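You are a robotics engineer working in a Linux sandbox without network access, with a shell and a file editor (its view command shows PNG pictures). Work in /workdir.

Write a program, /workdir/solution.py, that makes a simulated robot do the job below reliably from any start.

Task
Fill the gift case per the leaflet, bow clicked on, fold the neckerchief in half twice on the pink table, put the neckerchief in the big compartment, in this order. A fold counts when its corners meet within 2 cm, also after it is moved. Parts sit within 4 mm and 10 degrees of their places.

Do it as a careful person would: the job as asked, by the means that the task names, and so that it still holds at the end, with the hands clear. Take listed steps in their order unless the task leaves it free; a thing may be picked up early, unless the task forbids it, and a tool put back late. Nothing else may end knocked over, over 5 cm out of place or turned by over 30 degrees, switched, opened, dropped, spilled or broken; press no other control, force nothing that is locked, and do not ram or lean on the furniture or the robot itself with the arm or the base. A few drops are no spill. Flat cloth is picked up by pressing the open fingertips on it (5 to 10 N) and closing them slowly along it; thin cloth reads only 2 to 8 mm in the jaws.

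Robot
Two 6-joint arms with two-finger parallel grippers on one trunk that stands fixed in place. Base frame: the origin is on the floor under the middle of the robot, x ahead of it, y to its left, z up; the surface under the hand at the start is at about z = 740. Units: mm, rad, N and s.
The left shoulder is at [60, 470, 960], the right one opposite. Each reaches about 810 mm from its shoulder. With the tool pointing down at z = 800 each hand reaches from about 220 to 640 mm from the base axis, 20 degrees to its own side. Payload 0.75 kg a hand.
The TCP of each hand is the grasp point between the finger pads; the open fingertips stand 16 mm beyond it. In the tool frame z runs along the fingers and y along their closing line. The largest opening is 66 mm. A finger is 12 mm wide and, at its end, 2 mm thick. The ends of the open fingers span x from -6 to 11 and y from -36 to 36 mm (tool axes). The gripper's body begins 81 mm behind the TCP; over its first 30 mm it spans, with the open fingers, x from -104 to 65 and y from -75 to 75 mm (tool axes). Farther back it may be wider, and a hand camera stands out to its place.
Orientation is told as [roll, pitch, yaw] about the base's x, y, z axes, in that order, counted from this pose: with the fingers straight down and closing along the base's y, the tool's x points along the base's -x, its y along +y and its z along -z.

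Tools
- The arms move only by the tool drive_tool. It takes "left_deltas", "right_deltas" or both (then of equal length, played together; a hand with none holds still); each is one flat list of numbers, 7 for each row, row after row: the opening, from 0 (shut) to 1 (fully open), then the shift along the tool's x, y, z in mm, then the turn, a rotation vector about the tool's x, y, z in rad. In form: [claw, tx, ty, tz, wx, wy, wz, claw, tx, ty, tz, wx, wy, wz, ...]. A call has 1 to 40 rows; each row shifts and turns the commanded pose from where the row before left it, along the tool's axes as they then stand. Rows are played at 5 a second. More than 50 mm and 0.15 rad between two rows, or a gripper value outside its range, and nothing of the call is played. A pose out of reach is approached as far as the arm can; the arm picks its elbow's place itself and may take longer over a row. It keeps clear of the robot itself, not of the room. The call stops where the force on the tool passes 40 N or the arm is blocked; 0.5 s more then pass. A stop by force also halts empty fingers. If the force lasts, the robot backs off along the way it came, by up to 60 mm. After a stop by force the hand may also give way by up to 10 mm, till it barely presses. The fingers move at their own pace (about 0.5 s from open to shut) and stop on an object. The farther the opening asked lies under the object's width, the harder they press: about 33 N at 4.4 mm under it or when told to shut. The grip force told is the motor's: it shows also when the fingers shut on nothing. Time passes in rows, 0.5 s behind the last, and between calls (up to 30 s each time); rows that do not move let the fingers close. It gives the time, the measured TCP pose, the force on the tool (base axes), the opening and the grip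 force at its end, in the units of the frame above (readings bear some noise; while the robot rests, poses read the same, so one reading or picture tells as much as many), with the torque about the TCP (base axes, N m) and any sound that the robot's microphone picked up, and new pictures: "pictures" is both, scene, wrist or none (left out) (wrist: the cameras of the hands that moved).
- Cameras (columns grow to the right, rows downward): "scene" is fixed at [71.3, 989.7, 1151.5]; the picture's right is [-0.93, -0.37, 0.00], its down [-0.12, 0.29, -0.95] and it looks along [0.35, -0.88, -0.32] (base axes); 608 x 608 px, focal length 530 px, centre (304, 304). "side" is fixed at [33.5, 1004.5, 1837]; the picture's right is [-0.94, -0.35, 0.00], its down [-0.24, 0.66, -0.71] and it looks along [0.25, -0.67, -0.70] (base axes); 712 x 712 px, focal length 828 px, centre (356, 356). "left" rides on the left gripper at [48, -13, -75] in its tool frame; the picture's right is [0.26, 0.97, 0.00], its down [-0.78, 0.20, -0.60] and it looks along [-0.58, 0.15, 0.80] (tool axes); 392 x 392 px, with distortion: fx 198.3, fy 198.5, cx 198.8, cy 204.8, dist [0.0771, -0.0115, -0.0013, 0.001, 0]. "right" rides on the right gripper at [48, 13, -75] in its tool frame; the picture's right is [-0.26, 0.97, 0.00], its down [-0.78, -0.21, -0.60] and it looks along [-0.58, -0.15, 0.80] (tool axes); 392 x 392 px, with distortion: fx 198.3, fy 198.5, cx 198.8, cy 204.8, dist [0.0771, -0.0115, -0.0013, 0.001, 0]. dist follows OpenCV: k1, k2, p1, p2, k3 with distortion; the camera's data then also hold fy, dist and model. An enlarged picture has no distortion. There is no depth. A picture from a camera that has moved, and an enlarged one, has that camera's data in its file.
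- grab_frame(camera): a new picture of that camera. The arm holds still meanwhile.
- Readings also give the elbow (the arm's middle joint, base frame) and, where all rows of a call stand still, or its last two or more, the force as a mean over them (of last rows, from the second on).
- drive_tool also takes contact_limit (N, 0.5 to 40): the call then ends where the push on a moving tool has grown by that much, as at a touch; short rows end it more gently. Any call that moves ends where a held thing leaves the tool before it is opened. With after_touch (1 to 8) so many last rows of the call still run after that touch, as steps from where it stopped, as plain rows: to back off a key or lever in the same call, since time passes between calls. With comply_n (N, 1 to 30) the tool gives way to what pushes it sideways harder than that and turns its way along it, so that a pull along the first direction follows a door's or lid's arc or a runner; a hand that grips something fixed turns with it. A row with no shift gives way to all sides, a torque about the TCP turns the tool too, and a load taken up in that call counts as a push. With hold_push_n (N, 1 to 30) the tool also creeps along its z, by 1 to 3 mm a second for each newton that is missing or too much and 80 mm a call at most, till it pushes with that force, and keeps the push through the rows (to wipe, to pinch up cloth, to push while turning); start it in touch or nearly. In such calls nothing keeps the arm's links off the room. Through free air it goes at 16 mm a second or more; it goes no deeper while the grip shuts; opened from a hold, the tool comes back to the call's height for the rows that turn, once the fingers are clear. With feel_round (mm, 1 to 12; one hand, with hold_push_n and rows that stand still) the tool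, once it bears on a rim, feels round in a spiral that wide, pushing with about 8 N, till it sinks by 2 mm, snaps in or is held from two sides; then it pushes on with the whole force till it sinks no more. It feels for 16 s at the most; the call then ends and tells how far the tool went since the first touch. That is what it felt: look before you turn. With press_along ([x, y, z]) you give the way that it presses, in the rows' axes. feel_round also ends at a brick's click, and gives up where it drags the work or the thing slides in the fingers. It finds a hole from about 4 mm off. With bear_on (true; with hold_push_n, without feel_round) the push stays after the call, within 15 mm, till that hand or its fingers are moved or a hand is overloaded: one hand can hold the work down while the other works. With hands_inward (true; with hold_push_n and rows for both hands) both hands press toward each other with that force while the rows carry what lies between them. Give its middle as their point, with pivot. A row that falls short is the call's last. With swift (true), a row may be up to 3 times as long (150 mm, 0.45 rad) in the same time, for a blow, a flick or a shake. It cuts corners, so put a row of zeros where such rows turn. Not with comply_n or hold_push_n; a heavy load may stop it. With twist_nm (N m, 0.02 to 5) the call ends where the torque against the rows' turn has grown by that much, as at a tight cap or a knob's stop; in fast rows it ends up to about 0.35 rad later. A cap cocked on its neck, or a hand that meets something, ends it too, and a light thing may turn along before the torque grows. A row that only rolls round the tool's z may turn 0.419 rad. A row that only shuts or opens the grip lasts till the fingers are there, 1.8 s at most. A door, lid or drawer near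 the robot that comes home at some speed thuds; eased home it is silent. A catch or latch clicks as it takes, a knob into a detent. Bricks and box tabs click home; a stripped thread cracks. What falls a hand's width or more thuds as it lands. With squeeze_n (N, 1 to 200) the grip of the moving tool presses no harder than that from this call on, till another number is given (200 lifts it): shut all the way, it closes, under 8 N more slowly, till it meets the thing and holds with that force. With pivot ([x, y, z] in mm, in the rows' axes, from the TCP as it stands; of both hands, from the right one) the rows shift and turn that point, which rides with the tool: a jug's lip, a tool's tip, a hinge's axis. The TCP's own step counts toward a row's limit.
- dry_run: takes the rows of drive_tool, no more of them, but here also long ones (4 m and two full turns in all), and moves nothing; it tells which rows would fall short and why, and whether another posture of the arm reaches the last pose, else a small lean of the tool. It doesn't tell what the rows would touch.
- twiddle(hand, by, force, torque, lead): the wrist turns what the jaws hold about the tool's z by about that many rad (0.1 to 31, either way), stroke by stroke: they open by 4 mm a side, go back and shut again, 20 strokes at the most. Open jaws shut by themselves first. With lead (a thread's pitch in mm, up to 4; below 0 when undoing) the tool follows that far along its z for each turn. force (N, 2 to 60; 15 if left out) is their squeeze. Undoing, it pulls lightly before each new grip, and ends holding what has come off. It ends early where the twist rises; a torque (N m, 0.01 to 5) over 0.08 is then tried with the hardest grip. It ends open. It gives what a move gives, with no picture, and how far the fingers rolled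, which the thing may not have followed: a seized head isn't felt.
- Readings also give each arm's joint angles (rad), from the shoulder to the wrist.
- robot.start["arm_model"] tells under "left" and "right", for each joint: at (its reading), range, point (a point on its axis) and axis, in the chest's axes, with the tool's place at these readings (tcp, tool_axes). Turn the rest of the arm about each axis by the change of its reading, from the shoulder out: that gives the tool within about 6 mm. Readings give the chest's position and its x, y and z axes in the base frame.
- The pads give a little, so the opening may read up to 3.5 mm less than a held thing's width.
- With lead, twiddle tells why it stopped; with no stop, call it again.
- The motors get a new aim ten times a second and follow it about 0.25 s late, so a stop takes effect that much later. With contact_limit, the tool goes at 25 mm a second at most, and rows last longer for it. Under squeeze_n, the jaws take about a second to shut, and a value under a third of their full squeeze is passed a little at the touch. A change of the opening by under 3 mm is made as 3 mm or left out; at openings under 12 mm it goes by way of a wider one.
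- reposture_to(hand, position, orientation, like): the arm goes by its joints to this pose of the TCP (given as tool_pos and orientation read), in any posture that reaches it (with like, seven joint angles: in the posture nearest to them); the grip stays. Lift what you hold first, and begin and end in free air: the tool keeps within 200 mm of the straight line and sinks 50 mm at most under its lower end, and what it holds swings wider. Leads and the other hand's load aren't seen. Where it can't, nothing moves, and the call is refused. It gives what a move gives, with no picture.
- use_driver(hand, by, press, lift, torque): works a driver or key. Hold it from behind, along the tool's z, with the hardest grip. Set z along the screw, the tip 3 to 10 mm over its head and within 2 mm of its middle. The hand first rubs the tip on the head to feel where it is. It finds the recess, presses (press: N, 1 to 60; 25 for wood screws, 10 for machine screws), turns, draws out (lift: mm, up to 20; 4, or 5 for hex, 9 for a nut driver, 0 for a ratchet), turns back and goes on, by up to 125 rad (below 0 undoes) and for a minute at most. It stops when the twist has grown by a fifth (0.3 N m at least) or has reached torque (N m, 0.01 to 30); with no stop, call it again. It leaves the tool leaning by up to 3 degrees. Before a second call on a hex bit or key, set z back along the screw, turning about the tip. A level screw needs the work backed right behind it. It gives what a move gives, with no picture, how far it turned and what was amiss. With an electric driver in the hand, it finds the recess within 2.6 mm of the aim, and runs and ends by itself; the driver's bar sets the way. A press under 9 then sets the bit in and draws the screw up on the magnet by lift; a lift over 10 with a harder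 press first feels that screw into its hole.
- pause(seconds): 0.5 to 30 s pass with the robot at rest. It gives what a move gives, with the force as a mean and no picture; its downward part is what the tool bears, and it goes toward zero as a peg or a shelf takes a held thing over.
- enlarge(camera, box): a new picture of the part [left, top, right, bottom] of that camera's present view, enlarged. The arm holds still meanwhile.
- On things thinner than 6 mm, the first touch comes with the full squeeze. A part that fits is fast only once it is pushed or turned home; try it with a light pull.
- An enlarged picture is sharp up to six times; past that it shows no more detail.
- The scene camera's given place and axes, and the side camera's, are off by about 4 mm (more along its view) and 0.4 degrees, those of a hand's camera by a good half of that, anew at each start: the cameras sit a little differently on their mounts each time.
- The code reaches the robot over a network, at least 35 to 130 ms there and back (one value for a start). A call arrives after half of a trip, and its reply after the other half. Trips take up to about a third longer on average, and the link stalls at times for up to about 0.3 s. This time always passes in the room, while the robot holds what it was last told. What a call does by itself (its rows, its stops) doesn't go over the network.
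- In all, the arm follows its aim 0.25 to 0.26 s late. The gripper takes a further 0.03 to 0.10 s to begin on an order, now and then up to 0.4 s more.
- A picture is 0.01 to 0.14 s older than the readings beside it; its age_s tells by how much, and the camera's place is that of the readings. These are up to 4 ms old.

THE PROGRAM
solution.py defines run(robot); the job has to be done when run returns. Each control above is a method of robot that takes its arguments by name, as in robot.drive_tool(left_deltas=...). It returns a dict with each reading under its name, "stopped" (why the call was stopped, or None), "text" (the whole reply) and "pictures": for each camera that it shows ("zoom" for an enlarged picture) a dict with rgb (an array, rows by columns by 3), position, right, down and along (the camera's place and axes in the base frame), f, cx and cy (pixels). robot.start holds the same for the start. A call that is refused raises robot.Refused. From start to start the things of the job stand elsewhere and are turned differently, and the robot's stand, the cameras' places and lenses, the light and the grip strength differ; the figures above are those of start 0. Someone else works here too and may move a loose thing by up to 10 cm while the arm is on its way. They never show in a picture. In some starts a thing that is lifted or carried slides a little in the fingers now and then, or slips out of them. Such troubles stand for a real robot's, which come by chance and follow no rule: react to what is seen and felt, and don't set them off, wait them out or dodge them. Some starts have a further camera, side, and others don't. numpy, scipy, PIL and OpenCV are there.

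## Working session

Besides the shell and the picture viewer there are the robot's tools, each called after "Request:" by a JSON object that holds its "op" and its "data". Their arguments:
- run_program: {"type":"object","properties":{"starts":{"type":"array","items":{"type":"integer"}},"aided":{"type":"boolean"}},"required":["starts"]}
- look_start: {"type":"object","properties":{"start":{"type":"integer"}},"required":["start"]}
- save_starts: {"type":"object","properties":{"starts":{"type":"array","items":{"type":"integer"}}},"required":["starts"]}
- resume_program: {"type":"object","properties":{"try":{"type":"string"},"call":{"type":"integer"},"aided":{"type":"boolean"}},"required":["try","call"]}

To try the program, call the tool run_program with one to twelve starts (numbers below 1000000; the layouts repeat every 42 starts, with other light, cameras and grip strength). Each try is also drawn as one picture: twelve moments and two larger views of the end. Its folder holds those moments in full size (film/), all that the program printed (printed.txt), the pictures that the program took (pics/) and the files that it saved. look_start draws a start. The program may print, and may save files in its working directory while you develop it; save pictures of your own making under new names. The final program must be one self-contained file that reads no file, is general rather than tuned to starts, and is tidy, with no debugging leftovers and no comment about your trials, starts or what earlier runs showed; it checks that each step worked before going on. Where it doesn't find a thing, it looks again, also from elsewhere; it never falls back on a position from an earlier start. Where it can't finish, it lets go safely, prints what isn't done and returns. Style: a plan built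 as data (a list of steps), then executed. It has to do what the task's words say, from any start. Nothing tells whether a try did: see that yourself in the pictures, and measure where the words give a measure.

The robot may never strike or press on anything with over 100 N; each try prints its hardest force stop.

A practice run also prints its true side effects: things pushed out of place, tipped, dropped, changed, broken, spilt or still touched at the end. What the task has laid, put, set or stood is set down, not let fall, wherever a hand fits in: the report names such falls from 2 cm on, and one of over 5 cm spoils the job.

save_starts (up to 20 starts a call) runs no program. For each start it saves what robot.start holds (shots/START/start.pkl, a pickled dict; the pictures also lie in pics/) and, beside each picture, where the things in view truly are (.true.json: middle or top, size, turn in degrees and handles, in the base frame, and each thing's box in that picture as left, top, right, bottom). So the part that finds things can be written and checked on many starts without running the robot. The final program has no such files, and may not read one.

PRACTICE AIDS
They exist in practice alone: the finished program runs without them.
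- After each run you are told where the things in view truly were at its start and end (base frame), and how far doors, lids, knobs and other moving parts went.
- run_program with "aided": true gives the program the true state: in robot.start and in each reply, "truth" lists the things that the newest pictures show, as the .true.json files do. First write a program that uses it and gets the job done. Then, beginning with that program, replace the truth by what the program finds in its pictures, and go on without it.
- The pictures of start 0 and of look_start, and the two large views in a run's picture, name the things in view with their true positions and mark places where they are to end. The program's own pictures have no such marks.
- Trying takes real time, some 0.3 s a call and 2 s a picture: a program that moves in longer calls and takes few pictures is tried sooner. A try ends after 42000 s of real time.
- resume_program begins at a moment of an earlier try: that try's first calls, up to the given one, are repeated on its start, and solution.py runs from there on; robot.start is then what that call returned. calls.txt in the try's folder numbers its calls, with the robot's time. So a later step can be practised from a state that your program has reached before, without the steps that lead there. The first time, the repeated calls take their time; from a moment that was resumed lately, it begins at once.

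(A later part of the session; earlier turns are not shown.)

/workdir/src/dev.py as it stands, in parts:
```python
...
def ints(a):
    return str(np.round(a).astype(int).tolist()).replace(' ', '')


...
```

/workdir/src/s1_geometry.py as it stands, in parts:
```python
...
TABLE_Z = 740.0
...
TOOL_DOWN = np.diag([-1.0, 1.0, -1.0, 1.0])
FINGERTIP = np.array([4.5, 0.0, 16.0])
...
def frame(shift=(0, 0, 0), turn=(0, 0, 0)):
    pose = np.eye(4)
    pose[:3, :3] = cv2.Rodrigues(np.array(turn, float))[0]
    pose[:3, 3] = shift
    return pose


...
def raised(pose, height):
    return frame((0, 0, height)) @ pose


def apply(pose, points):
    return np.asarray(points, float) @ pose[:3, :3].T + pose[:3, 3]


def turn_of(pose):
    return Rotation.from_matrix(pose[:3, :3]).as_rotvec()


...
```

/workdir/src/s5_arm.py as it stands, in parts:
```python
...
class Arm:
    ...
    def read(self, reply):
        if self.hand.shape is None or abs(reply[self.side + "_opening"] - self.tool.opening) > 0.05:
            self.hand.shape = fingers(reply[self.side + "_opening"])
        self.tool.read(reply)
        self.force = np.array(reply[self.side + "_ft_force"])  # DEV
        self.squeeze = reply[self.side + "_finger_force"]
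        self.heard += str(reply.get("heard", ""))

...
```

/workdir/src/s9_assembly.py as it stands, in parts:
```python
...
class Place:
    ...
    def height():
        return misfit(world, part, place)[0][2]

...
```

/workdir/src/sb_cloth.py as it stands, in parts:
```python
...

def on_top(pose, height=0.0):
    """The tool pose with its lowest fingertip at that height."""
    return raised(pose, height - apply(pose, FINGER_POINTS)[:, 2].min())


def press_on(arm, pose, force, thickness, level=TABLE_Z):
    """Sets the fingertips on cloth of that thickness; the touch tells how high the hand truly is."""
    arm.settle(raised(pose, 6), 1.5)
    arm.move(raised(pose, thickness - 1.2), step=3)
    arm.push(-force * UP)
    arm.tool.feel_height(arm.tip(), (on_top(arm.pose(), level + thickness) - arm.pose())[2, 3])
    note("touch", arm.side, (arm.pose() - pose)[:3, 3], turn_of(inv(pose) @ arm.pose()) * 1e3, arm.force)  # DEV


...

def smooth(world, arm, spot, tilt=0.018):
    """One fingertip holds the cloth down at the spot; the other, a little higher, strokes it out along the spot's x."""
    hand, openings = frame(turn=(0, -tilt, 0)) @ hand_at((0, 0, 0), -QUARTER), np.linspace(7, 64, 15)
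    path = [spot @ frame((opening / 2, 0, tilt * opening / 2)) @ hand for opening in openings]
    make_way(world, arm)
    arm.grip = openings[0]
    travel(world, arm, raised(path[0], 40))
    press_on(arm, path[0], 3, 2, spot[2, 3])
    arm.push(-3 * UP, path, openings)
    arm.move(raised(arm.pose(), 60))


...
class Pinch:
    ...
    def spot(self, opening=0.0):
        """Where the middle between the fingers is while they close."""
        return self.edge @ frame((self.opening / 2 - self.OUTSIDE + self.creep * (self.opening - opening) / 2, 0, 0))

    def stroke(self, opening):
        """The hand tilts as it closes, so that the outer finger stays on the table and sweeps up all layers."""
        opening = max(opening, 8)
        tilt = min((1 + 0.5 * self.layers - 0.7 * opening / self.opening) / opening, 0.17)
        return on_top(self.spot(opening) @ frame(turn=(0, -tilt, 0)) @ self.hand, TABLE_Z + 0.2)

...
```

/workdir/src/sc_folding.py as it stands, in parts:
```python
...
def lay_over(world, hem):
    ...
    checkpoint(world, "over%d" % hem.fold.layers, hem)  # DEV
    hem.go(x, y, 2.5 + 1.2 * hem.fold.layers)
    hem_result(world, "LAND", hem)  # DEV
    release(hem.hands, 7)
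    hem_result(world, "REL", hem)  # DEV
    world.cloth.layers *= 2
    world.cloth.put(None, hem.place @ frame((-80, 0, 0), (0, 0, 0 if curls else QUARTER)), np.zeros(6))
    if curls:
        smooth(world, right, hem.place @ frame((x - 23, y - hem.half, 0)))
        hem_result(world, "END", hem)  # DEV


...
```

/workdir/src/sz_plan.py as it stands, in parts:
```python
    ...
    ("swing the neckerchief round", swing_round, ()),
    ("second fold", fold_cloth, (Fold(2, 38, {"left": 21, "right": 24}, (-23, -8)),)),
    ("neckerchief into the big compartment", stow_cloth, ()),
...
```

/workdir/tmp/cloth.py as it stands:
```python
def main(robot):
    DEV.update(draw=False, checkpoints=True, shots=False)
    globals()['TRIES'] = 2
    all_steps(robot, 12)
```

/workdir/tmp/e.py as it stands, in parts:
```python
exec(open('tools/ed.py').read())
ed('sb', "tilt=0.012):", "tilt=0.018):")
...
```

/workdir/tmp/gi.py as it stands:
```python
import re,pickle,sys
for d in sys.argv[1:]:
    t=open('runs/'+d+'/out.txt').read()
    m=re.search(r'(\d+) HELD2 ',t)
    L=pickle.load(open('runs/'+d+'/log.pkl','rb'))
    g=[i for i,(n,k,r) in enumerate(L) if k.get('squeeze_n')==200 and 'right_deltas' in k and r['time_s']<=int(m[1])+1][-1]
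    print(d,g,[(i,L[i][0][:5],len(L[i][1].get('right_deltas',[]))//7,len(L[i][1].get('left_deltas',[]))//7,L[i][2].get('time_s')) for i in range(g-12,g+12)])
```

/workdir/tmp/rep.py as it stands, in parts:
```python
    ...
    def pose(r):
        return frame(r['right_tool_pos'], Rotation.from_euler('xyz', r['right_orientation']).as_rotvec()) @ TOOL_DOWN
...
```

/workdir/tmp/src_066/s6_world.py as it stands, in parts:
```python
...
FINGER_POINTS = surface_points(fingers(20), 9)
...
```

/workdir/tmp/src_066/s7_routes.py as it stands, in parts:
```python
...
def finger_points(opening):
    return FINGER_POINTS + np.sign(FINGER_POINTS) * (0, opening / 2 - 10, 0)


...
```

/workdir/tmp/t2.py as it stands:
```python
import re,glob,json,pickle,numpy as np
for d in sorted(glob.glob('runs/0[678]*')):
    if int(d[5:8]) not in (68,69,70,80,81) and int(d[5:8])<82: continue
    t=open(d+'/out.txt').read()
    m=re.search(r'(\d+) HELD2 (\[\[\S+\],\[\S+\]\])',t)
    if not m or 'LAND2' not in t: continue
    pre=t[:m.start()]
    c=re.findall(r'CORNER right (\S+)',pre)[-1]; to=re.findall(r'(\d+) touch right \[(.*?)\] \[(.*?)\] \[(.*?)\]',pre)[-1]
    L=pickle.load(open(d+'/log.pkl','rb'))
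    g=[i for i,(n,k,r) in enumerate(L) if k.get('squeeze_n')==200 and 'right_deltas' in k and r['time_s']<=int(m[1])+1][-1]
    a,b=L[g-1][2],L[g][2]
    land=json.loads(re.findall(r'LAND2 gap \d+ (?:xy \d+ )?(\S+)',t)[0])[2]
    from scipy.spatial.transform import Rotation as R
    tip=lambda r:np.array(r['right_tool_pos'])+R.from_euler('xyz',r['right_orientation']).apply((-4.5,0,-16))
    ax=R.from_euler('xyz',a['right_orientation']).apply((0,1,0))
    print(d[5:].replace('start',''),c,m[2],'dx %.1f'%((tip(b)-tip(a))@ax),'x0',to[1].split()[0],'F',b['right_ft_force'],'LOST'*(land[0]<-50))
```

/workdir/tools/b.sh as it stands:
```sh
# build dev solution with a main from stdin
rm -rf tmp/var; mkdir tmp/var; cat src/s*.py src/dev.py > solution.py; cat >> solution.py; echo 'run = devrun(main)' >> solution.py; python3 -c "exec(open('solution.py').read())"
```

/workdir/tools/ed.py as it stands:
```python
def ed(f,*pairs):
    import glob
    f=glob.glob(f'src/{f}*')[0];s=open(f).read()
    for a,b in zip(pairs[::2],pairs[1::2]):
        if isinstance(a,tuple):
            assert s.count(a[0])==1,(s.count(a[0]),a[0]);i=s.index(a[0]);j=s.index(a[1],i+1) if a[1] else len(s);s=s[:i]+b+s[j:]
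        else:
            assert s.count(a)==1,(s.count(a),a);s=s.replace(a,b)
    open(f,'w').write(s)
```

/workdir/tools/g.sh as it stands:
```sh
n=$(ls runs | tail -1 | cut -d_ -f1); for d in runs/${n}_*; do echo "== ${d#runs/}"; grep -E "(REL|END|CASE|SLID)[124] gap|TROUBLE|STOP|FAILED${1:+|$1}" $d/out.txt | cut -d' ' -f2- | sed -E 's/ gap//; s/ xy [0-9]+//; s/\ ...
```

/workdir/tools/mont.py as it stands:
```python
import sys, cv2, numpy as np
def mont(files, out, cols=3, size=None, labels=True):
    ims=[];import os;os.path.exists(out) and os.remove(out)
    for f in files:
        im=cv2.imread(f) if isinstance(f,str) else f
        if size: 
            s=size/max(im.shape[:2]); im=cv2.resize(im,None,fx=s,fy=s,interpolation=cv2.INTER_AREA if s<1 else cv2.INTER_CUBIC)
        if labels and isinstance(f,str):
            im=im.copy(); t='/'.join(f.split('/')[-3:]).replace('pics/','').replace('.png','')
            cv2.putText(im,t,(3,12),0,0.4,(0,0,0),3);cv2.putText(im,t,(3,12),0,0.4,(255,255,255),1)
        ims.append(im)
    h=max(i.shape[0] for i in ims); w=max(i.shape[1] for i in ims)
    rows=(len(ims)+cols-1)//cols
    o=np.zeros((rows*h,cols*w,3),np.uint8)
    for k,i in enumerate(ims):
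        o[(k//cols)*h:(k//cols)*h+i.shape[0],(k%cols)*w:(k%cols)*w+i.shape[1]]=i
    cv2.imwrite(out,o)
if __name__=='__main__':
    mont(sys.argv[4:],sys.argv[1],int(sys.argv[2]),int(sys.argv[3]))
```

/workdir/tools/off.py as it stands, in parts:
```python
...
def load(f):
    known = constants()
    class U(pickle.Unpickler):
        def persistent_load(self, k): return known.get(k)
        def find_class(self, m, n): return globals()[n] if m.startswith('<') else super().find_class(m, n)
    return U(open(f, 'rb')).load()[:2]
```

```bash
cd /workdir && python3 tools/stat.py 80 81; python3 - <<'E'
exec(open('tools/ed.py').read())
ed('sb','''def on_top(pose, height=0.0):
    """The tool pose with its lowest fingertip at that height."""
    return raised(pose, height - apply(pose, FINGER_POINTS)[:, 2].min())''','''def on_top(pose, height=0.0, opening=20.0):
    """The tool pose with its lowest fingertip at that height."""
    return raised(pose, height - apply(pose, finger_points(opening))[:, 2].min())''',
'(on_top(arm.pose(), level + thickness) - arm.pose())','(on_top(arm.pose(), level + thickness, arm.grip) - arm.pose())',
'''        opening = max(opening, 8)
        tilt = min((1 + 0.5 * self.layers - 0.7 * opening / self.opening) / opening, 0.17)
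        return on_top(self.spot(opening) @ frame(turn=(0, -tilt, 0)) @ self.hand, TABLE_Z + 0.2)''',
'''        width = max(opening, 8)
        tilt = min((1 + 0.5 * self.layers - 0.7 * width / self.opening) / width, 0.17)
        return on_top(self.spot(width) @ frame(turn=(0, -tilt, 0)) @ self.hand, TABLE_Z + 0.2, opening)''',
'tilt=0.018','tilt=0.013')
ed('sc','frame((x - 23, y - hem.half, 0))','frame((x - 23, y - hem.half - 7, 0))')
ed('sz','"right": 24}','"right": 26}')
E
cat tmp/cloth.py | sh tools/b.sh
```

```text
11 [('080', -30, -11), ('081', -23, -8)]
REL 11 best landing (-17, -9) mean [[-1.0, -1.0, 2.0], [-1.0, 1.0, 13.0], [-2.0, -3.0, 7.0]] sd [[4.0, 5.0, 2.0], [6.0, 7.0, 5.0], [5.0, 5.0, 5.0]]
  3D [12, 13, 13, 14, 15, 15, 16, 17, 18, 21, 29]
  >20: 3D 2 xy 0 side3D 1
END 11 best landing (-23, -9) mean [[-1.0, -2.0, 1.0], [2.0, 2.0, 9.0], [-6.0, -4.0, 5.0]] sd [[4.0, 5.0, 1.0], [4.0, 8.0, 4.0], [5.0, 5.0, 4.0]]
  3D [13, 13, 15, 15, 15, 15, 16, 17, 17, 19, 20]
  >20: 3D 0 xy 0 side3D 0
INCASE 11 best landing (-26, -9) mean [[-0.0, -4.0, 1.0], [1.0, -0.0, 9.0], [-6.0, -5.0, 4.0]] sd [[3.0, 5.0, 1.0], [6.0, 8.0, 4.0], [6.0, 4.0, 2.0]]
  3D [10, 10, 13, 14, 14, 16, 16, 17, 17, 18, 20]
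  >20: 3D 0 xy 0 side3D 0
080_start11 [-30 -11] ['[[10,-10,0],[11,5,0]]'] LAND[[-3,-13,0],[-36,-11,22],[-86,19,10]] REL[[-3,-12,0],[-14,-12,27],[-13,-5,20]] END[[-3,-13,0],[-9,-19,3],[-8,-9,4]] INCASE[[-3,-15,0],[-7,-18,2],[-18,-6,5]]
080_start15 [-30 -11] ['[[-1,-9,14],[2,7,7]]'] LAND[[-10,-9,5],[-23,-14,23],[-22,-14,16]] REL[[-9,-9,2],[-6,-13,10],[-14,-14,2]] END[[-10,-9,2],[-8,-11,9],[-15,-15,1]] INCASE[[-6,-10,0],[4,-14,9],[-1,-16,4]]
080_start19 [-30 -11] ['[[-7,-1,1],[2,8,7]]'] LAND[[1,6,0],[-30,2,20],[-26,-5,13]] REL[[1,6,0],[-9,2,7],[-18,-5,5]] END[[1,6,0],[-3,1,3],[-17,-5,1]] INCASE[[3,4,0],[3,3,3],[-6,-2,2]]
081_start21 [-23  -8] ['[[1,-4,6],[-2,5,13]]'] LAND[[-1,-2,2],[-24,0,15],[-22,-7,11]] REL[[-1,-1,0],[-13,0,10],[-16,-6,3]] END[[-1,0,0],[-7,1,10],[-14,-5,4]] INCASE[[0,-2,0],[-6,-4,10],[-9,-9,2]]
081_start22 [-23  -8] ['[[0,-3,1],[2,5,4]]'] LAND[[1,3,0],[-26,0,15],[-21,-4,13]] REL[[2,2,0],[-12,1,11],[-12,-3,6]] END[[1,2,0],[2,6,12],[-12,-4,5]] INCASE[[2,1,1],[3,4,12],[-10,-5,4]]
081_start24 [-23  -8] ['[[0,1,4],[4,5,1]]'] LAND[[5,1,0],[-21,-5,16],[-21,-4,10]] REL[[5,1,0],[-10,-2,13],[-11,-5,4]] END[[4,1,0],[-1,2,14],[-10,-5,2]] INCASE[[5,-1,0],[1,1,14],[-5,-6,2]]
```

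Request:
{"op": "run_program", "data": {"starts": [27,28,29,30,31,11], "aided": true}}

```text
start 27: the program ran to its end; ended at 344 s after 203 calls; force stops 0; side effects: none; picture: runs/087_start27/film.png
truly, at the start (base frame, mm): long divider middle [415.0, 202.0, 765.0], turned 0.0 degrees; short divider middle [285.0, 333.0, 765.0], turned -90.0 degrees; short divider middle [285.0, 297.0, 765.0], turned -90.0 degrees; short divider middle [285.0, 261.0, 765.0], turned -90.0 degrees; greeting card middle [285.0, 369.0, 767.0], turned 0.0 degrees; soap box middle [454.0, 328.0, 779.0], turned -74.0 degrees; rose water bottle middle [389.0, 292.0, 785.0], turned -16.0 degrees; amber oil bottle middle [651.0, 403.0, 785.0], turned -20.0 degrees; incense box middle [608.0, 265.0, 779.0], turned -156.0 degrees; red bow middle [619.0, 174.0, 752.0], turned -64.0 degrees; neckerchief middle [431.0, -319.0, 740.0], its own corners [[225.0, -195.0, 740.0], [307.0, -525.0, 740.0], [637.0, -443.0, 740.0], [555.0, -113.0, 740.0]], 100% lying open; pink table top [580.0, -70.0, 740.0], turned -90.0 degrees; big compartment top [447.0, 45.0, 746.0], turned -90.0 degrees; gift case middle [415.0, 45.0, 765.0], turned -90.0 degrees
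truly, at the end (base frame, mm): long divider middle [415.0, 202.0, 765.0], turned 0.0 degrees; short divider middle [285.0, 333.0, 765.0], turned -90.0 degrees; short divider middle [285.0, 297.0, 765.0], turned -90.0 degrees; short divider middle [285.0, 261.0, 765.0], turned -90.0 degrees; greeting card middle [285.0, 369.0, 767.0], turned 0.0 degrees; soap box middle [454.0, 328.0, 779.0], turned -74.0 degrees; rose water bottle middle [389.0, 292.0, 785.0], turned -16.0 degrees; amber oil bottle middle [651.0, 403.0, 785.0], turned -20.0 degrees; incense box middle [608.0, 265.0, 779.0], turned -156.0 degrees; red bow middle [619.0, 174.0, 752.0], turned -64.0 degrees; neckerchief middle [398.0, -125.0, 750.0], its own corners [[459.0, -139.0, 746.0], [460.0, -153.0, 742.0], [458.0, -162.0, 748.0], [463.0, -181.0, 740.0]], 19% lying open; pink table top [580.0, -70.0, 740.0], turned -90.0 degrees; big compartment top [427.0, 64.0, 746.0], turned -90.0 degrees; gift case middle [395.0, 64.0, 765.0], turned -90.0 degrees; gift case leaflet middle [792.0, 39.0, 873.0], turned -89.0 degrees

start 28: the program ran to its end; ended at 392 s after 221 calls; force stops 0; side effects: none; picture: runs/087_start28/film.png
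truly, at the start (base frame, mm): long divider middle [415.0, 202.0, 765.0], turned 0.0 degrees; short divider middle [285.0, 333.0, 765.0], turned -90.0 degrees; short divider middle [285.0, 297.0, 765.0], turned -90.0 degrees; short divider middle [285.0, 261.0, 765.0], turned -90.0 degrees; greeting card middle [285.0, 369.0, 767.0], turned 0.0 degrees; soap box middle [498.0, 358.0, 779.0], turned 133.0 degrees; rose water bottle middle [355.0, 447.0, 785.0], turned 45.0 degrees; amber oil bottle middle [263.0, 189.0, 785.0], turned 81.0 degrees; incense box middle [514.0, 268.0, 779.0], turned -155.0 degrees; red bow middle [559.0, 201.0, 752.0], turned -16.0 degrees; neckerchief middle [431.0, -297.0, 740.0], its own corners [[245.0, -145.0, 740.0], [279.0, -483.0, 740.0], [617.0, -449.0, 740.0], [583.0, -111.0, 740.0]], 100% lying open; pink table top [580.0, -70.0, 740.0], turned -90.0 degrees; big compartment top [447.0, 45.0, 746.0], turned -90.0 degrees; gift case middle [415.0, 45.0, 765.0], turned -90.0 degrees
truly, at the end (base frame, mm): long divider middle [415.0, 202.0, 765.0], turned 0.0 degrees; short divider middle [285.0, 333.0, 765.0], turned -90.0 degrees; short divider middle [285.0, 297.0, 765.0], turned -90.0 degrees; short divider middle [285.0, 261.0, 765.0], turned -90.0 degrees; greeting card middle [285.0, 369.0, 767.0], turned 0.0 degrees; soap box middle [498.0, 358.0, 779.0], turned 133.0 degrees; rose water bottle middle [355.0, 447.0, 785.0], turned 45.0 degrees; amber oil bottle middle [263.0, 189.0, 785.0], turned 81.0 degrees; incense box middle [514.0, 268.0, 779.0], turned -155.0 degrees; red bow middle [559.0, 201.0, 752.0], turned -16.0 degrees; neckerchief middle [440.0, 48.0, 750.0], its own corners [[376.0, -19.0,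 749.0], [389.0, -20.0, 752.0], [378.0, -17.0, 750.0], [379.0, -17.0, 746.0]], 20% lying open; pink table top [580.0, -70.0, 740.0], turned -90.0 degrees; big compartment top [446.0, 45.0, 746.0], turned -90.0 degrees; gift case middle [415.0, 45.0, 765.0], turned -90.0 degrees; gift case leaflet middle [771.0, 8.0, 873.0], turned -106.0 degrees

start 29: the program ran to its end; ended at 402 s after 225 calls; force stops 0; side effects: none; picture: runs/087_start29/film.png
truly, at the start (base frame, mm): long divider middle [415.0, 202.0, 765.0], turned 0.0 degrees; short divider middle [285.0, 333.0, 765.0], turned -90.0 degrees; short divider middle [285.0, 297.0, 765.0], turned -90.0 degrees; short divider middle [285.0, 261.0, 765.0], turned -90.0 degrees; greeting card middle [285.0, 369.0, 767.0], turned 0.0 degrees; soap box middle [407.0, 363.0, 779.0], turned 115.0 degrees; rose water bottle middle [611.0, 378.0, 785.0], turned 28.0 degrees; amber oil bottle middle [523.0, 457.0, 785.0], turned -127.0 degrees; incense box middle [437.0, 453.0, 779.0], turned 72.0 degrees; red bow middle [458.0, 249.0, 752.0], turned 161.0 degrees; neckerchief middle [398.0, -297.0, 740.0], its own corners [[257.0, -102.0, 740.0], [203.0, -438.0, 740.0], [539.0, -492.0, 740.0], [593.0, -156.0, 740.0]], 100% lying open; pink table top [580.0, -70.0, 740.0], turned -90.0 degrees; big compartment top [447.0, 45.0, 746.0], turned -90.0 degrees; gift case middle [415.0, 45.0, 765.0], turned -90.0 degrees
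truly, at the end (base frame, mm): long divider middle [415.0, 202.0, 765.0], turned 0.0 degrees; short divider middle [285.0, 333.0, 765.0], turned -90.0 degrees; short divider middle [285.0, 297.0, 765.0], turned -90.0 degrees; short divider middle [285.0, 261.0, 765.0], turned -90.0 degrees; greeting card middle [285.0, 369.0, 767.0], turned 0.0 degrees; soap box middle [407.0, 363.0, 779.0], turned 115.0 degrees; rose water bottle middle [611.0, 378.0, 785.0], turned 28.0 degrees; amber oil bottle middle [523.0, 457.0, 785.0], turned -127.0 degrees; incense box middle [437.0, 453.0, 779.0], turned 72.0 degrees; red bow middle [458.0, 249.0, 752.0], turned 161.0 degrees; neckerchief middle [409.0, 69.0, 750.0], its own corners [[347.0, -4.0, 746.0], [358.0, -15.0, 759.0], [379.0, 86.0, 753.0], [352.0, -3.0, 746.0]], 20% lying open; pink table top [580.0, -70.0, 740.0], turned -90.0 degrees; big compartment top [427.0, 66.0, 746.0], turned -90.0 degrees; gift case middle [395.0, 66.0, 765.0], turned -90.0 degrees

start 30: the program ran to its end; ended at 435 s after 246 calls; force stops 0; side effects: none; picture: runs/087_start30/film.png
truly, at the start (base frame, mm): long divider middle [463.0, 245.0, 746.0], turned 1.0 degrees; short divider middle [285.0, 333.0, 765.0], turned -90.0 degrees; short divider middle [285.0, 297.0, 765.0], turned -90.0 degrees; short divider middle [285.0, 261.0, 765.0], turned -90.0 degrees; greeting card middle [285.0, 369.0, 767.0], turned 0.0 degrees; soap box middle [351.0, 388.0, 779.0], turned 21.0 degrees; rose water bottle middle [481.0, 294.0, 785.0], turned 11.0 degrees; amber oil bottle middle [444.0, 470.0, 785.0], turned 1.0 degrees; incense box middle [598.0, 331.0, 779.0], turned 117.0 degrees; red bow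 middle [584.0, 429.0, 752.0], turned -32.0 degrees; neckerchief middle [434.0, -299.0, 740.0], its own corners [[213.0, -204.0, 740.0], [339.0, -520.0, 740.0], [655.0, -394.0, 740.0], [529.0, -78.0, 740.0]], 100% lying open; pink table top [580.0, -70.0, 740.0], turned -90.0 degrees; big compartment top [447.0, 45.0, 746.0], turned -90.0 degrees; gift case middle [415.0, 45.0, 765.0], turned -90.0 degrees
truly, at the end (base frame, mm): long divider middle [463.0, 245.0, 746.0], turned 1.0 degrees; short divider middle [285.0, 333.0, 765.0], turned -90.0 degrees; short divider middle [285.0, 297.0, 765.0], turned -90.0 degrees; short divider middle [285.0, 261.0, 765.0], turned -90.0 degrees; greeting card middle [285.0, 369.0, 767.0], turned 0.0 degrees; soap box middle [351.0, 388.0, 779.0], turned 21.0 degrees; rose water bottle middle [481.0, 294.0, 785.0], turned 11.0 degrees; amber oil bottle middle [444.0, 470.0, 785.0], turned 1.0 degrees; incense box middle [598.0, 331.0, 779.0], turned 117.0 degrees; red bow middle [584.0, 429.0, 752.0], turned -32.0 degrees; neckerchief middle [416.0, 66.0, 750.0], its own corners [[351.0, 5.0, 746.0], [364.0, 2.0, 747.0], [355.0, -3.0, 749.0], [348.0, 6.0, 746.0]], 21% lying open; pink table top [580.0, -70.0, 740.0], turned -90.0 degrees; big compartment top [427.0, 65.0, 746.0], turned -90.0 degrees; gift case middle [396.0, 65.0, 765.0], turned -90.0 degrees; gift case leaflet middle [765.0, 31.0, 873.0], turned -109.0 degrees

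start 31: the program ran to its end; ended at 456 s after 254 calls; force stops 0; side effects: none; picture: runs/087_start31/film.png
truly, at the start (base frame, mm): long divider middle [415.0, 202.0, 765.0], turned 0.0 degrees; short divider middle [285.0, 333.0, 765.0], turned -90.0 degrees; short divider middle [285.0, 297.0, 765.0], turned -90.0 degrees; short divider middle [285.0, 261.0, 765.0], turned -90.0 degrees; greeting card middle [285.0, 369.0, 767.0], turned 0.0 degrees; soap box middle [540.0, 255.0, 779.0], turned -88.0 degrees; rose water bottle middle [550.0, 489.0, 785.0], turned 38.0 degrees; amber oil bottle middle [482.0, 460.0, 785.0], turned -100.0 degrees; incense box middle [351.0, 372.0, 779.0], turned 171.0 degrees; red bow middle [566.0, 334.0, 752.0], turned 6.0 degrees; neckerchief middle [441.0, -331.0, 740.0], its own corners [[337.0, -114.0, 740.0], [224.0, -435.0, 740.0], [545.0, -548.0, 740.0], [658.0, -227.0, 740.0]], 100% lying open; pink table top [580.0, -70.0, 740.0], turned -90.0 degrees; big compartment top [447.0, 45.0, 746.0], turned -90.0 degrees; gift case middle [415.0, 45.0, 765.0], turned -90.0 degrees; gift case leaflet middle [755.0, 51.0, 873.0], turned -94.0 degrees
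truly, at the end (base frame, mm): long divider middle [415.0, 202.0, 765.0], turned 0.0 degrees; short divider middle [285.0, 333.0, 765.0], turned -90.0 degrees; short divider middle [285.0, 297.0, 765.0], turned -90.0 degrees; short divider middle [285.0, 261.0, 765.0], turned -90.0 degrees; greeting card middle [285.0, 369.0, 767.0], turned 0.0 degrees; soap box middle [540.0, 255.0, 779.0], turned -88.0 degrees; rose water bottle middle [550.0, 489.0, 785.0], turned 38.0 degrees; amber oil bottle middle [482.0, 460.0, 785.0], turned -100.0 degrees; incense box middle [351.0, 372.0, 779.0], turned 171.0 degrees; red bow middle [566.0, 334.0, 752.0], turned 6.0 degrees; neckerchief middle [420.0, 69.0, 749.0], its own corners [[368.0, 1.0, 747.0], [367.0, -2.0, 754.0], [356.0, 7.0, 748.0], [359.0, 3.0, 746.0]], 20% lying open; pink table top [580.0, -70.0, 740.0], turned -90.0 degrees; big compartment top [427.0, 66.0, 746.0], turned -90.0 degrees; gift case middle [395.0, 66.0, 765.0], turned -90.0 degrees; gift case leaflet middle [755.0, 51.0, 873.0], turned -94.0 degrees

start 11: the program ran to its end; ended at 431 s after 247 calls; force stops 0; side effects: none; picture: runs/087_start11/film.png
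truly, at the start (base frame, mm): long divider middle [415.0, 202.0, 765.0], turned 0.0 degrees; short divider middle [285.0, 333.0, 765.0], turned -90.0 degrees; short divider middle [285.0, 297.0, 765.0], turned -90.0 degrees; short divider middle [285.0, 261.0, 765.0], turned -90.0 degrees; greeting card middle [285.0, 369.0, 767.0], turned 0.0 degrees; soap box middle [551.0, 257.0, 779.0], turned 176.0 degrees; rose water bottle middle [300.0, 423.0, 785.0], turned -16.0 degrees; amber oil bottle middle [443.0, 290.0, 785.0], turned -166.0 degrees; incense box middle [514.0, 453.0, 779.0], turned 153.0 degrees; red bow middle [519.0, 362.0, 752.0], turned -11.0 degrees; neckerchief middle [414.0, -343.0, 740.0], its own corners [[303.0, -130.0, 740.0], [201.0, -454.0, 740.0], [525.0, -556.0, 740.0], [627.0, -232.0, 740.0]], 100% lying open; pink table top [580.0, -70.0, 740.0], turned -90.0 degrees; big compartment top [447.0, 45.0, 746.0], turned -90.0 degrees; gift case middle [415.0, 45.0, 765.0], turned -90.0 degrees; gift case leaflet middle [750.0, 93.0, 873.0], turned -73.0 degrees
truly, at the end (base frame, mm): long divider middle [415.0, 202.0, 765.0], turned 0.0 degrees; short divider middle [285.0, 333.0, 765.0], turned -90.0 degrees; short divider middle [285.0, 297.0, 765.0], turned -90.0 degrees; short divider middle [285.0, 261.0, 765.0], turned -90.0 degrees; greeting card middle [285.0, 369.0, 767.0], turned 0.0 degrees; soap box middle [551.0, 257.0, 779.0], turned 176.0 degrees; rose water bottle middle [300.0, 423.0, 785.0], turned -16.0 degrees; amber oil bottle middle [443.0, 290.0, 785.0], turned -166.0 degrees; incense box middle [514.0, 453.0, 779.0], turned 153.0 degrees; red bow middle [519.0, 362.0, 752.0], turned -11.0 degrees;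 neckerchief middle [419.0, 69.0, 750.0], its own corners [[349.0, 11.0, 746.0], [360.0, 2.0, 757.0], [349.0, 12.0, 748.0], [352.0, 8.0, 746.0]], 20% lying open; pink table top [580.0, -70.0, 740.0], turned -90.0 degrees; big compartment top [426.0, 68.0, 746.0], turned -90.0 degrees; gift case middle [394.0, 68.0, 765.0], turned -90.0 degrees; gift case leaflet middle [750.0, 93.0, 873.0], turned -73.0 degrees
```

```bash
cd /workdir && sh tools/g.sh 'HELD2|TEST'
```

```text
== 087_start11
TEST 'r', 'l' 1.7, 1.7 
REL1 6 0,-5,1 4,4,0 -1,-5 10 0.50
TEST 'r', 'l' 2.0, 1.7 
HELD2 -7,-12,1 -2,-22,1 
REL2 18 -2,-1,1 -9,11,11 -6,4,5 -4,-4 24 0.23
END4 17 -2,-1,0 5,10,11 -3,4,5 -7,0 24 0.23
TEST 'r' 2.0 
INCASE4 18 -3,-3,0 6,8,11 -4,-3,2 61,-71 39 0.20
== 087_start27
TEST 'r', 'l' 1.9, 0.7 
REL1 54 -46,-20,17 -10,-10,5 -12,8 25 0.40
TEST 'r', 'l' 1.9, 1.9 
HELD2 -2,9,2 -9,6,-12 
REL2 41 -8,38,13 -6,25,3 -12,20,21 -7,-2 41 0.19
END4 43 -9,41,6 -6,27,2 -7,18,8 -10,3 41 0.19
TROUBLE an edge of the neckerchief is hidden
TROUBLE the neckerchief does not lie folded in half
TROUBLE an edge of the neckerchief is hidden
FAILED neckerchief into the big compartment
== 087_start28
TEST 'r', 'l' 1.8, 1.6 
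REL1 7 2,-2,3 3,5,4 -3,-4 10 0.49
TEST 'r', 'l' 2.1, 1.8 
HELD2 -7,-13,2 -2,-23,0 
REL2 14 1,-2,3 -3,11,8 -10,0,10 -1,-3 29 0.23
END4 13 1,-2,3 2,11,7 -6,1,4 -4,-1 29 0.23
TEST 'r' 2.3 
INCASE4 13 2,-3,3 3,10,6 0,-1,4 64,-64 40 0.20
== 087_start29
TEST 'r', 'l' 1.8, 1.8 
REL1 8 0,-5,6 3,3,4 -1,-4 10 0.50
TEST 'r', 'l' 1.8, 1.8 
HELD2 -7,-12,2 -9,-15,-9 
REL2 120 0,-3,1 -3,13,12 -98,67,7 -7,-3 36 0.23
END4 122 0,-4,0 12,11,10 -97,67,7 -9,-1 36 0.23
TEST 'r' 2.5 
INCASE4 103 1,-5,0 12,6,13 -89,27,7 69,-71 29 0.20
== 087_start30
TEST 'r', 'l' 1.7, 1.7 
REL1 12 -8,-3,8 -2,5,2 -2,-4 13 0.48
TEST 'r', 'l' 1.7, 2.0 
HELD2 -9,-14,6 -16,-14,5 
REL2 22 1,9,6 -3,14,17 0,10,15 -6,-2 17 0.24
END4 18 2,7,0 5,16,5 6,9,5 -7,0 17 0.24
TEST 'r' 2.3 
INCASE4 17 1,3,0 4,16,1 9,7,3 61,-76 33 0.21
== 087_start31
TEST 'r', 'l' 1.6, 1.6 
REL1 11 -4,-4,9 2,7,5 0,-5 9 0.49
TEST 'r', 'l' 1.6, 1.8 
HELD2 -10,-16,2 -2,-23,2 
REL2 21 1,9,4 -8,12,15 -10,-1,7 -5,-4 18 0.23
END4 17 1,12,1 6,12,7 -5,0,1 -7,-2 18 0.23
TEST 'r' 2.5 
INCASE4 15 2,9,1 5,8,8 -4,-3,2 64,-65 28 0.20
```

```bash
cd /workdir && grep -B14 -A3 "REL1" runs/087_start27/out.txt | cut -c1-150; grep -B8 -A4 HELD2 runs/087_start29/out.txt | cut -c1-150; python3 tmp/t2.py | grep 087; ls runs/087_start27/pics | tr '\n' ' ' | cut -c1-1500
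```

```text
115 settle 1 [ 0.2  0.4 -0.7] [-0.3  4.5  4.1]
118 touch right [1.6 0.8 0.5] [-4.7  1.5 -4.9] [-0.9  0.6 21.1]
121 settle 0 [-0.3  0.1 -2.4] [-2.  -0.1 -1.6]
124 touch left [ 0.5 -1.7  0.2] [-1.9 -7.  -3.6] [-0.9 -0.2 12.2]
129 TEST ['r', 'l'] [1.9, 0.7]
129 HELD1 [[-2,-12,7]] [[-1,11,6]]
131 AT50_1 [[-2,-12,7]]
134 AT120_1 [[-2,-13,7]]
137 AT210_1 [[-1,-14,6]]
137 SEEN left [[-2,0,0]]
137 SEEN right [[-5,-4,0]]
145 SEEN left [[12,3,0]]
145 SEEN right [[-8,7,0]]
150 CHECKPOINT over1 94
162 REL1 gap 54 xy 51 [[-46,-20,17],[-10,-10,5]] [-12,8] 25 0.40
175 OUTLINE [ 448.2 -276.8] 94.01 [269.6 124.6] [144. 356.]
175 CHECKPOINT fold1 104
175 STEP swing the neckerchief round
230 STAGE [ 6.7 -0.4] -0.82
233 CORNER right [[2,-1,4],[-1,1,0]]
240 CORNER left []
243 settle 0 [ 0.3 -0.   0.7] [ 4.6 -2.1 -0.8]
246 touch right [-0.9 -1.5 -0.3] [ 4.4 -3.8  1. ] [-0.6 -0.9 16.5]
249 settle 0 [0.8 0.8 0.1] [ 1.5 -1.5  2.3]
252 touch left [-1.  -0.3  0. ] [ 4.4 -0.8  1.2] [-0.9  4.9 13.2]
257 TEST ['r', 'l'] [1.8, 1.8]
257 HELD2 [[-7,-12,2],[-9,-15,-9]] []
259 AT50_2 [[-7,-13,2],[-19,-11,-37]]
262 AT120_2 [[-6,-13,1],[-55,3,-36]]
264 AT210_2 [[-6,-12,0]]
264 SEEN left []
087_11 [[2,-3,1],[-1,0,0]] [[-7,-12,1],[-2,-22,1]] dx 8.2 x0 -0.2 F [-3.5, -1.1, 18.5] 
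087_27 [[0,33,5],[9,24,0]] [[-2,9,2],[-9,6,-12]] dx 5.2 x0 -0.6 F [-4.1, -2.8, 18.4] 
087_28 [[2,-4,4],[-3,-2,0]] [[-7,-13,2],[-2,-23,0]] dx 5.8 x0 -2.9 F [-3.3, -2.0, 20.4] 
087_29 [[2,-1,4],[-1,1,0]] [[-7,-12,2],[-9,-15,-9]] dx 9.3 x0 -0.9 F [-2.2, -2.0, 19.3] LOST
087_30 [[0,-2,3],[-4,-5,0]] [[-9,-14,6],[-16,-14,5]] dx 3.2 x0 -0.8 F [-3.5, -0.6, 15.4] 
087_31 [[1,-3,3],[-4,1,0]] [[-10,-16,2],[-2,-23,2]] dx 6.2 x0 -0.8 F [-3.7, -2.3, 18.4] 
000_left.json 000_left.png 000_right.json 000_right.png 000_scene.json 000_scene.png 000_side.json 000_side.png 006_right.json 006_right.png 009_right.json 009_right.png 011_right.json 011_right.png 014_right.json 014_right.png 016_right.json 016_right.png 019_right.json 019_right.png 023_left.json 023_left.png 025_left.json 025_left.png 028_left.json 028_left.png 030_left.json 030_left.png 033_left.json 033_left.png 035_left.json 035_left.png 036_scene.json 036_scene.png 037_side.json 037_side.png 047_zoom.json 047_zoom.png 048_zoom.json 048_zoom.png 049_zoom.json 049_zoom.png 056_zoom.json 056_zoom.png 057_zoom.json 057_zoom.png 058_zoom.json 058_zoom.png 069_zoom.json 069_zoom.png 070_zoom.json 070_zoom.png 071_zoom.json 071_zoom.png 074_right.json 074_right.png 075_side.json 075_side.png 078_left.json 078_left.png 079_side.json 079_side.png 093_side.json 093_side.png 096_side.json 096_side.png 098_side.json 098_side.png 100_side.json 100_side.png 101_right.json 101_right.png 102_left.json 102_left.png 103_side.json 103_side.png 104_side.json 104_side.png 109_right.json 109_right.png 110_left.json 110_left.png 111_side.json 111_side.png 112_side.json 112_side.png 121_side.json 121_side.png 125_right.json 125_right.png 127_right.json 127_right.png 142_right.json 142_right.png 144_right.json 144_right.png 155_right.json 155_right.png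 157_right.json 157_right.png 159_right.json 159_right.png 160_side.json 160_side.png 163_left.json 163_left.png 164_side.json 164_side.png 181_
```

```bash
cd /workdir && python3 tmp/gi.py 087_start29 087_start30 069_start9 | cut -c1-20; cat > tmp/rep.py <<'E'
def main(robot):
    for d, g in (('080_start16', 143), ('080_start11', 180), ('087_start29', G29), ('087_start30', G30)):
        L = pickle.load(open('/workdir/runs/%s/log.pkl' % d, 'rb'))
        if norm(np.subtract(L[g - 1][2]['right_tool_pos'], robot.start['right_tool_pos'])) < 1:
            break
    def pose(r):
        return frame(r['right_tool_pos'], Rotation.from_euler('xyz', r['right_orientation']).as_rotvec()) @ TOOL_DOWN
    old = new = pose(robot.start)
    def corners(tag, r):
        t = [t for t in robot.grab_frame(camera='right')['truth'] if t['name'] == 'neckerchief']
        c = np.array(t[0]['own_corners']) - apply(pose(r), FINGERTIP)
        print(d, tag, ints(c[np.sort(np.argsort(norm(c, axis=1))[:2])]), ints(apply(pose(r), FINGERTIP) * 10), r['right_opening'], r['right_ft_force'], r.get('stopped') or '')
    corners('before', robot.start)
    calls = [k for n, k, r in L[g:] if n == 'drive_tool'][:4]
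    for i, k in enumerate(calls):
        rows = np.reshape(k['right_deltas'], (-1, 7)).copy()
        for j, row in enumerate(rows):
            want = old = old @ frame(row[1:4], row[4:])
            if i == 0:
                o = max(38 - j * 38 / 13, 0); w = max(o, 8)
                was = min((2 - 0.7 * w / 38) / w, 0.17); P = frame((0, -o / 2, 16))
                fix = (was * (10 - o / 2) + 0.3) * (d < '087')
                want = raised(old @ P @ frame((0, SHIFT(o), 0), (was - GAP(w) / w, 0, 0)) @ inv(P), LIFT(o) - fix)
            step = inv(new) @ want; new = want
            row[1:4], row[4:] = step[:3, 3], turn_of(step)
        r = robot.drive_tool(**{**k, 'right_deltas': rows.ravel().tolist()})
        if i in (0, 3):
            corners(i, r)
        if i in (0, 1):
            cv2.imwrite('right%d.jpg' % i, robot.enlarge(camera='right', box=[110, 90, 290, 270])['pictures']['zoom']['rgb'][..., ::-1])
            cv2.imwrite('left%d.jpg' % i, robot.grab_frame(camera='left')['pictures']['left']['rgb'][..., ::-1])
E
```

```text
087_start29 148 [(13
087_start30 157 [(14
069_start9 150 [(138
```

```bash
cd /workdir && sed -i 's/G29/148/; s/G30/157/' tmp/rep.py && (echo 'GAP = lambda w: np.interp(w, (8, 25, 38), (0.8, 1.0, 1.3)); LIFT = lambda o: 0.8 * (1 - o / 38); SHIFT = lambda o: 0'; cat tmp/rep.py) | sh tools/b.sh
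```

```text
(no output)
```

Request:
{"op": "resume_program", "data": {"try": "087_start29", "call": 147, "aided": true}}

```text
start 29: the program ran to its end; ended at 262 s after 11 calls; force stops 0; side effects: wg scarf is still touched; picture: runs/088_start29/film.png
truly, at the start (base frame, mm): long divider middle [415.0, 202.0, 765.0], turned 0.0 degrees; short divider middle [285.0, 333.0, 765.0], turned -90.0 degrees; short divider middle [285.0, 297.0, 765.0], turned -90.0 degrees; short divider middle [285.0, 261.0, 765.0], turned -90.0 degrees; greeting card middle [285.0, 369.0, 767.0], turned 0.0 degrees; soap box middle [407.0, 363.0, 779.0], turned 115.0 degrees; rose water bottle middle [611.0, 378.0, 785.0], turned 28.0 degrees; amber oil bottle middle [523.0, 457.0, 785.0], turned -127.0 degrees; incense box middle [437.0, 453.0, 779.0], turned 72.0 degrees; red bow middle [458.0, 249.0, 752.0], turned 161.0 degrees; neckerchief middle [398.0, -297.0, 740.0], its own corners [[257.0, -102.0, 740.0], [203.0, -438.0, 740.0], [539.0, -492.0, 740.0], [593.0, -156.0, 740.0]], 100% lying open; pink table top [580.0, -70.0, 740.0], turned -90.0 degrees; big compartment top [447.0, 45.0, 746.0], turned -90.0 degrees; gift case middle [415.0, 45.0, 765.0], turned -90.0 degrees
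truly, at the end (base frame, mm): long divider middle [415.0, 202.0, 765.0], turned 0.0 degrees; short divider middle [285.0, 333.0, 765.0], turned -90.0 degrees; short divider middle [285.0, 297.0, 765.0], turned -90.0 degrees; short divider middle [285.0, 261.0, 765.0], turned -90.0 degrees; greeting card middle [285.0, 369.0, 767.0], turned 0.0 degrees; soap box middle [407.0, 363.0, 779.0], turned 115.0 degrees; rose water bottle middle [611.0, 378.0, 785.0], turned 28.0 degrees; amber oil bottle middle [523.0, 457.0, 785.0], turned -127.0 degrees; incense box middle [437.0, 453.0, 779.0], turned 72.0 degrees; red bow middle [458.0, 249.0, 752.0], turned 161.0 degrees; neckerchief middle [395.0, -173.0, 777.0], its own corners [[536.0, -245.0, 745.0], [319.0, -241.0, 858.0], [274.0, -240.0, 832.0], [537.0, -245.0, 740.0]], 36% lying open; pink table top [580.0, -70.0, 740.0], turned -90.0 degrees; big compartment top [427.0, 66.0, 746.0], turned -90.0 degrees; gift case middle [395.0, 66.0, 765.0], turned -90.0 degrees
```

Request:
{"op": "resume_program", "data": {"try": "080_start11", "call": 179, "aided": true}}

```text
start 11: the program ran to its end; ended at 311 s after 11 calls; force stops 0; side effects: wg scarf is still touched; picture: runs/089_start11/film.png
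truly, at the start (base frame, mm): long divider middle [415.0, 202.0, 765.0], turned 0.0 degrees; short divider middle [285.0, 333.0, 765.0], turned -90.0 degrees; short divider middle [285.0, 297.0, 765.0], turned -90.0 degrees; short divider middle [285.0, 261.0, 765.0], turned -90.0 degrees; greeting card middle [285.0, 369.0, 767.0], turned 0.0 degrees; soap box middle [551.0, 257.0, 779.0], turned 176.0 degrees; rose water bottle middle [300.0, 423.0, 785.0], turned -16.0 degrees; amber oil bottle middle [443.0, 290.0, 785.0], turned -166.0 degrees; incense box middle [514.0, 453.0, 779.0], turned 153.0 degrees; red bow middle [519.0, 362.0, 752.0], turned -11.0 degrees; neckerchief middle [414.0, -343.0, 740.0], its own corners [[303.0, -130.0, 740.0], [201.0, -454.0, 740.0], [525.0, -556.0, 740.0], [627.0, -232.0, 740.0]], 100% lying open; pink table top [580.0, -70.0, 740.0], turned -90.0 degrees; big compartment top [447.0, 45.0, 746.0], turned -90.0 degrees; gift case middle [415.0, 45.0, 765.0], turned -90.0 degrees; gift case leaflet middle [750.0, 93.0, 873.0], turned -73.0 degrees
truly, at the end (base frame, mm): long divider middle [415.0, 202.0, 765.0], turned 0.0 degrees; short divider middle [285.0, 333.0, 765.0], turned -90.0 degrees; short divider middle [285.0, 297.0, 765.0], turned -90.0 degrees; short divider middle [285.0, 261.0, 765.0], turned -90.0 degrees; greeting card middle [285.0, 369.0, 767.0], turned 0.0 degrees; soap box middle [551.0, 257.0, 779.0], turned 176.0 degrees; rose water bottle middle [300.0, 423.0, 785.0], turned -16.0 degrees; amber oil bottle middle [443.0, 290.0, 785.0], turned -166.0 degrees; incense box middle [514.0, 453.0, 779.0], turned 153.0 degrees; red bow middle [519.0, 362.0, 752.0], turned -11.0 degrees;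 neckerchief middle [399.0, -171.0, 776.0], its own corners [[546.0, -223.0, 740.0], [314.0, -245.0, 865.0], [261.0, -174.0, 780.0], [551.0, -213.0, 740.0]], 38% lying open; pink table top [580.0, -70.0, 740.0], turned -90.0 degrees; big compartment top [426.0, 66.0, 746.0], turned -90.0 degrees; gift case middle [395.0, 66.0, 765.0], turned -90.0 degrees
```

```bash
cd /workdir && cat runs/08[89]_*/out.txt; python3 tools/mont.py tmp/m.png 4 330 runs/08[89]_*/right*.jpg
```

```text
087_start29 before [[-2,-24,3],[-5,-22,0]] [3226,-2725,7402] 37.8 [0.5, 0.8, 13.3] 
087_start29 0 [[-4,-10,1],[-5,-19,0]] [3312,-2691,7402] 1.8 [-1.3, -2.5, 18.1] 
087_start29 3 [[-4,-8,2],[-50,-6,-25]] [3225,-2328,8563] 1.8 [0.5, -0.7, -3.0] 
real 50.8418128490448 cpu 0.727758728
080_start11 before [[-5,-22,2],[-10,-14,-2]] [3213,-2606,7422] 38.1 [3.3, 2.9, 9.3] 
080_start11 0 [[-12,-13,0],[1,-11,-2]] [3272,-2599,7421] 2.0 [-0.1, 0.7, 10.8] 
080_start11 3 [[-6,-16,7],[-59,55,-78]] [3205,-2290,8577] 1.8 [0.3, -0.2, -3.0] 
real 73.68241620063782 cpu 0.589248704
```

View /workdir/tmp/m.png

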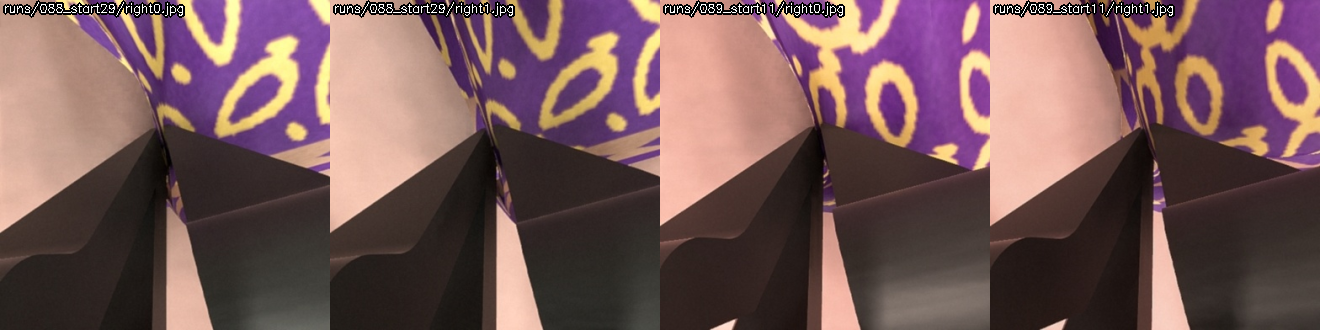

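```bash
cd /workdir && (echo 'V = variant(); GAP = lambda w: np.interp(w, (8, 14, 20, 38), [(0, 0.5, 1.4, 1.3), (3.2, 3.5, 2.5, 1.3), (-1.5, 0, 1.4, 1.3)][V]); LIFT = lambda o: 0.8 * (1 - o / 38); SHIFT = lambda o: 0'; cat tmp/rep.py) | sh tools/b.sh; rm -rf tmp/var/*
```

```text
0 VARIANT 0
```

Request:
{"op": "resume_program", "data": {"try": "087_start29", "call": 147, "aided": true}}

```text
start 29: the program ran to its end; ended at 256 s after 6 calls; force stops 0; side effects: wg scarf is still touched; picture: runs/090_start29/film.png
truly, at the start (base frame, mm): long divider middle [415.0, 202.0, 765.0], turned 0.0 degrees; short divider middle [285.0, 333.0, 765.0], turned -90.0 degrees; short divider middle [285.0, 297.0, 765.0], turned -90.0 degrees; short divider middle [285.0, 261.0, 765.0], turned -90.0 degrees; greeting card middle [285.0, 369.0, 767.0], turned 0.0 degrees; soap box middle [407.0, 363.0, 779.0], turned 115.0 degrees; rose water bottle middle [611.0, 378.0, 785.0], turned 28.0 degrees; amber oil bottle middle [523.0, 457.0, 785.0], turned -127.0 degrees; incense box middle [437.0, 453.0, 779.0], turned 72.0 degrees; red bow middle [458.0, 249.0, 752.0], turned 161.0 degrees; neckerchief middle [398.0, -297.0, 740.0], its own corners [[257.0, -102.0, 740.0], [203.0, -438.0, 740.0], [539.0, -492.0, 740.0], [593.0, -156.0, 740.0]], 100% lying open; pink table top [580.0, -70.0, 740.0], turned -90.0 degrees; big compartment top [447.0, 45.0, 746.0], turned -90.0 degrees; gift case middle [415.0, 45.0, 765.0], turned -90.0 degrees
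truly, at the end (base frame, mm): long divider middle [415.0, 202.0, 765.0], turned 0.0 degrees; short divider middle [285.0, 333.0, 765.0], turned -90.0 degrees; short divider middle [285.0, 297.0, 765.0], turned -90.0 degrees; short divider middle [285.0, 261.0, 765.0], turned -90.0 degrees; greeting card middle [285.0, 369.0, 767.0], turned 0.0 degrees; soap box middle [407.0, 363.0, 779.0], turned 115.0 degrees; rose water bottle middle [611.0, 378.0, 785.0], turned 28.0 degrees; amber oil bottle middle [523.0, 457.0, 785.0], turned -127.0 degrees; incense box middle [437.0, 453.0, 779.0], turned 72.0 degrees; red bow middle [458.0, 249.0, 752.0], turned 161.0 degrees; neckerchief middle [446.0, -189.0, 741.0], its own corners [[620.0, -213.0, 744.0], [323.0, -281.0, 742.0], [330.0, -290.0, 742.0], [623.0, -210.0, 740.0]], 45% lying open; pink table top [580.0, -70.0, 740.0], turned -90.0 degrees; big compartment top [427.0, 66.0, 746.0], turned -90.0 degrees; gift case middle [395.0, 66.0, 765.0], turned -90.0 degrees
0 VARIANT 0
```

Request:
{"op": "resume_program", "data": {"try": "087_start29", "call": 147, "aided": true}}

```text
start 29: the program ran to its end; ended at 256 s after 6 calls; force stops 0; side effects: wg scarf is still touched; picture: runs/091_start29/film.png
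truly, at the start (base frame, mm): long divider middle [415.0, 202.0, 765.0], turned 0.0 degrees; short divider middle [285.0, 333.0, 765.0], turned -90.0 degrees; short divider middle [285.0, 297.0, 765.0], turned -90.0 degrees; short divider middle [285.0, 261.0, 765.0], turned -90.0 degrees; greeting card middle [285.0, 369.0, 767.0], turned 0.0 degrees; soap box middle [407.0, 363.0, 779.0], turned 115.0 degrees; rose water bottle middle [611.0, 378.0, 785.0], turned 28.0 degrees; amber oil bottle middle [523.0, 457.0, 785.0], turned -127.0 degrees; incense box middle [437.0, 453.0, 779.0], turned 72.0 degrees; red bow middle [458.0, 249.0, 752.0], turned 161.0 degrees; neckerchief middle [398.0, -297.0, 740.0], its own corners [[257.0, -102.0, 740.0], [203.0, -438.0, 740.0], [539.0, -492.0, 740.0], [593.0, -156.0, 740.0]], 100% lying open; pink table top [580.0, -70.0, 740.0], turned -90.0 degrees; big compartment top [447.0, 45.0, 746.0], turned -90.0 degrees; gift case middle [415.0, 45.0, 765.0], turned -90.0 degrees
truly, at the end (base frame, mm): long divider middle [415.0, 202.0, 765.0], turned 0.0 degrees; short divider middle [285.0, 333.0, 765.0], turned -90.0 degrees; short divider middle [285.0, 297.0, 765.0], turned -90.0 degrees; short divider middle [285.0, 261.0, 765.0], turned -90.0 degrees; greeting card middle [285.0, 369.0, 767.0], turned 0.0 degrees; soap box middle [407.0, 363.0, 779.0], turned 115.0 degrees; rose water bottle middle [611.0, 378.0, 785.0], turned 28.0 degrees; amber oil bottle middle [523.0, 457.0, 785.0], turned -127.0 degrees; incense box middle [437.0, 453.0, 779.0], turned 72.0 degrees; red bow middle [458.0, 249.0, 752.0], turned 161.0 degrees; neckerchief middle [449.0, -190.0, 741.0], its own corners [[623.0, -218.0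, 745.0], [327.0, -285.0, 741.0], [327.0, -288.0, 740.0], [626.0, -214.0, 740.0]], 46% lying open; pink table top [580.0, -70.0, 740.0], turned -90.0 degrees; big compartment top [427.0, 66.0, 746.0], turned -90.0 degrees; gift case middle [395.0, 66.0, 765.0], turned -90.0 degrees
0 VARIANT 1
```

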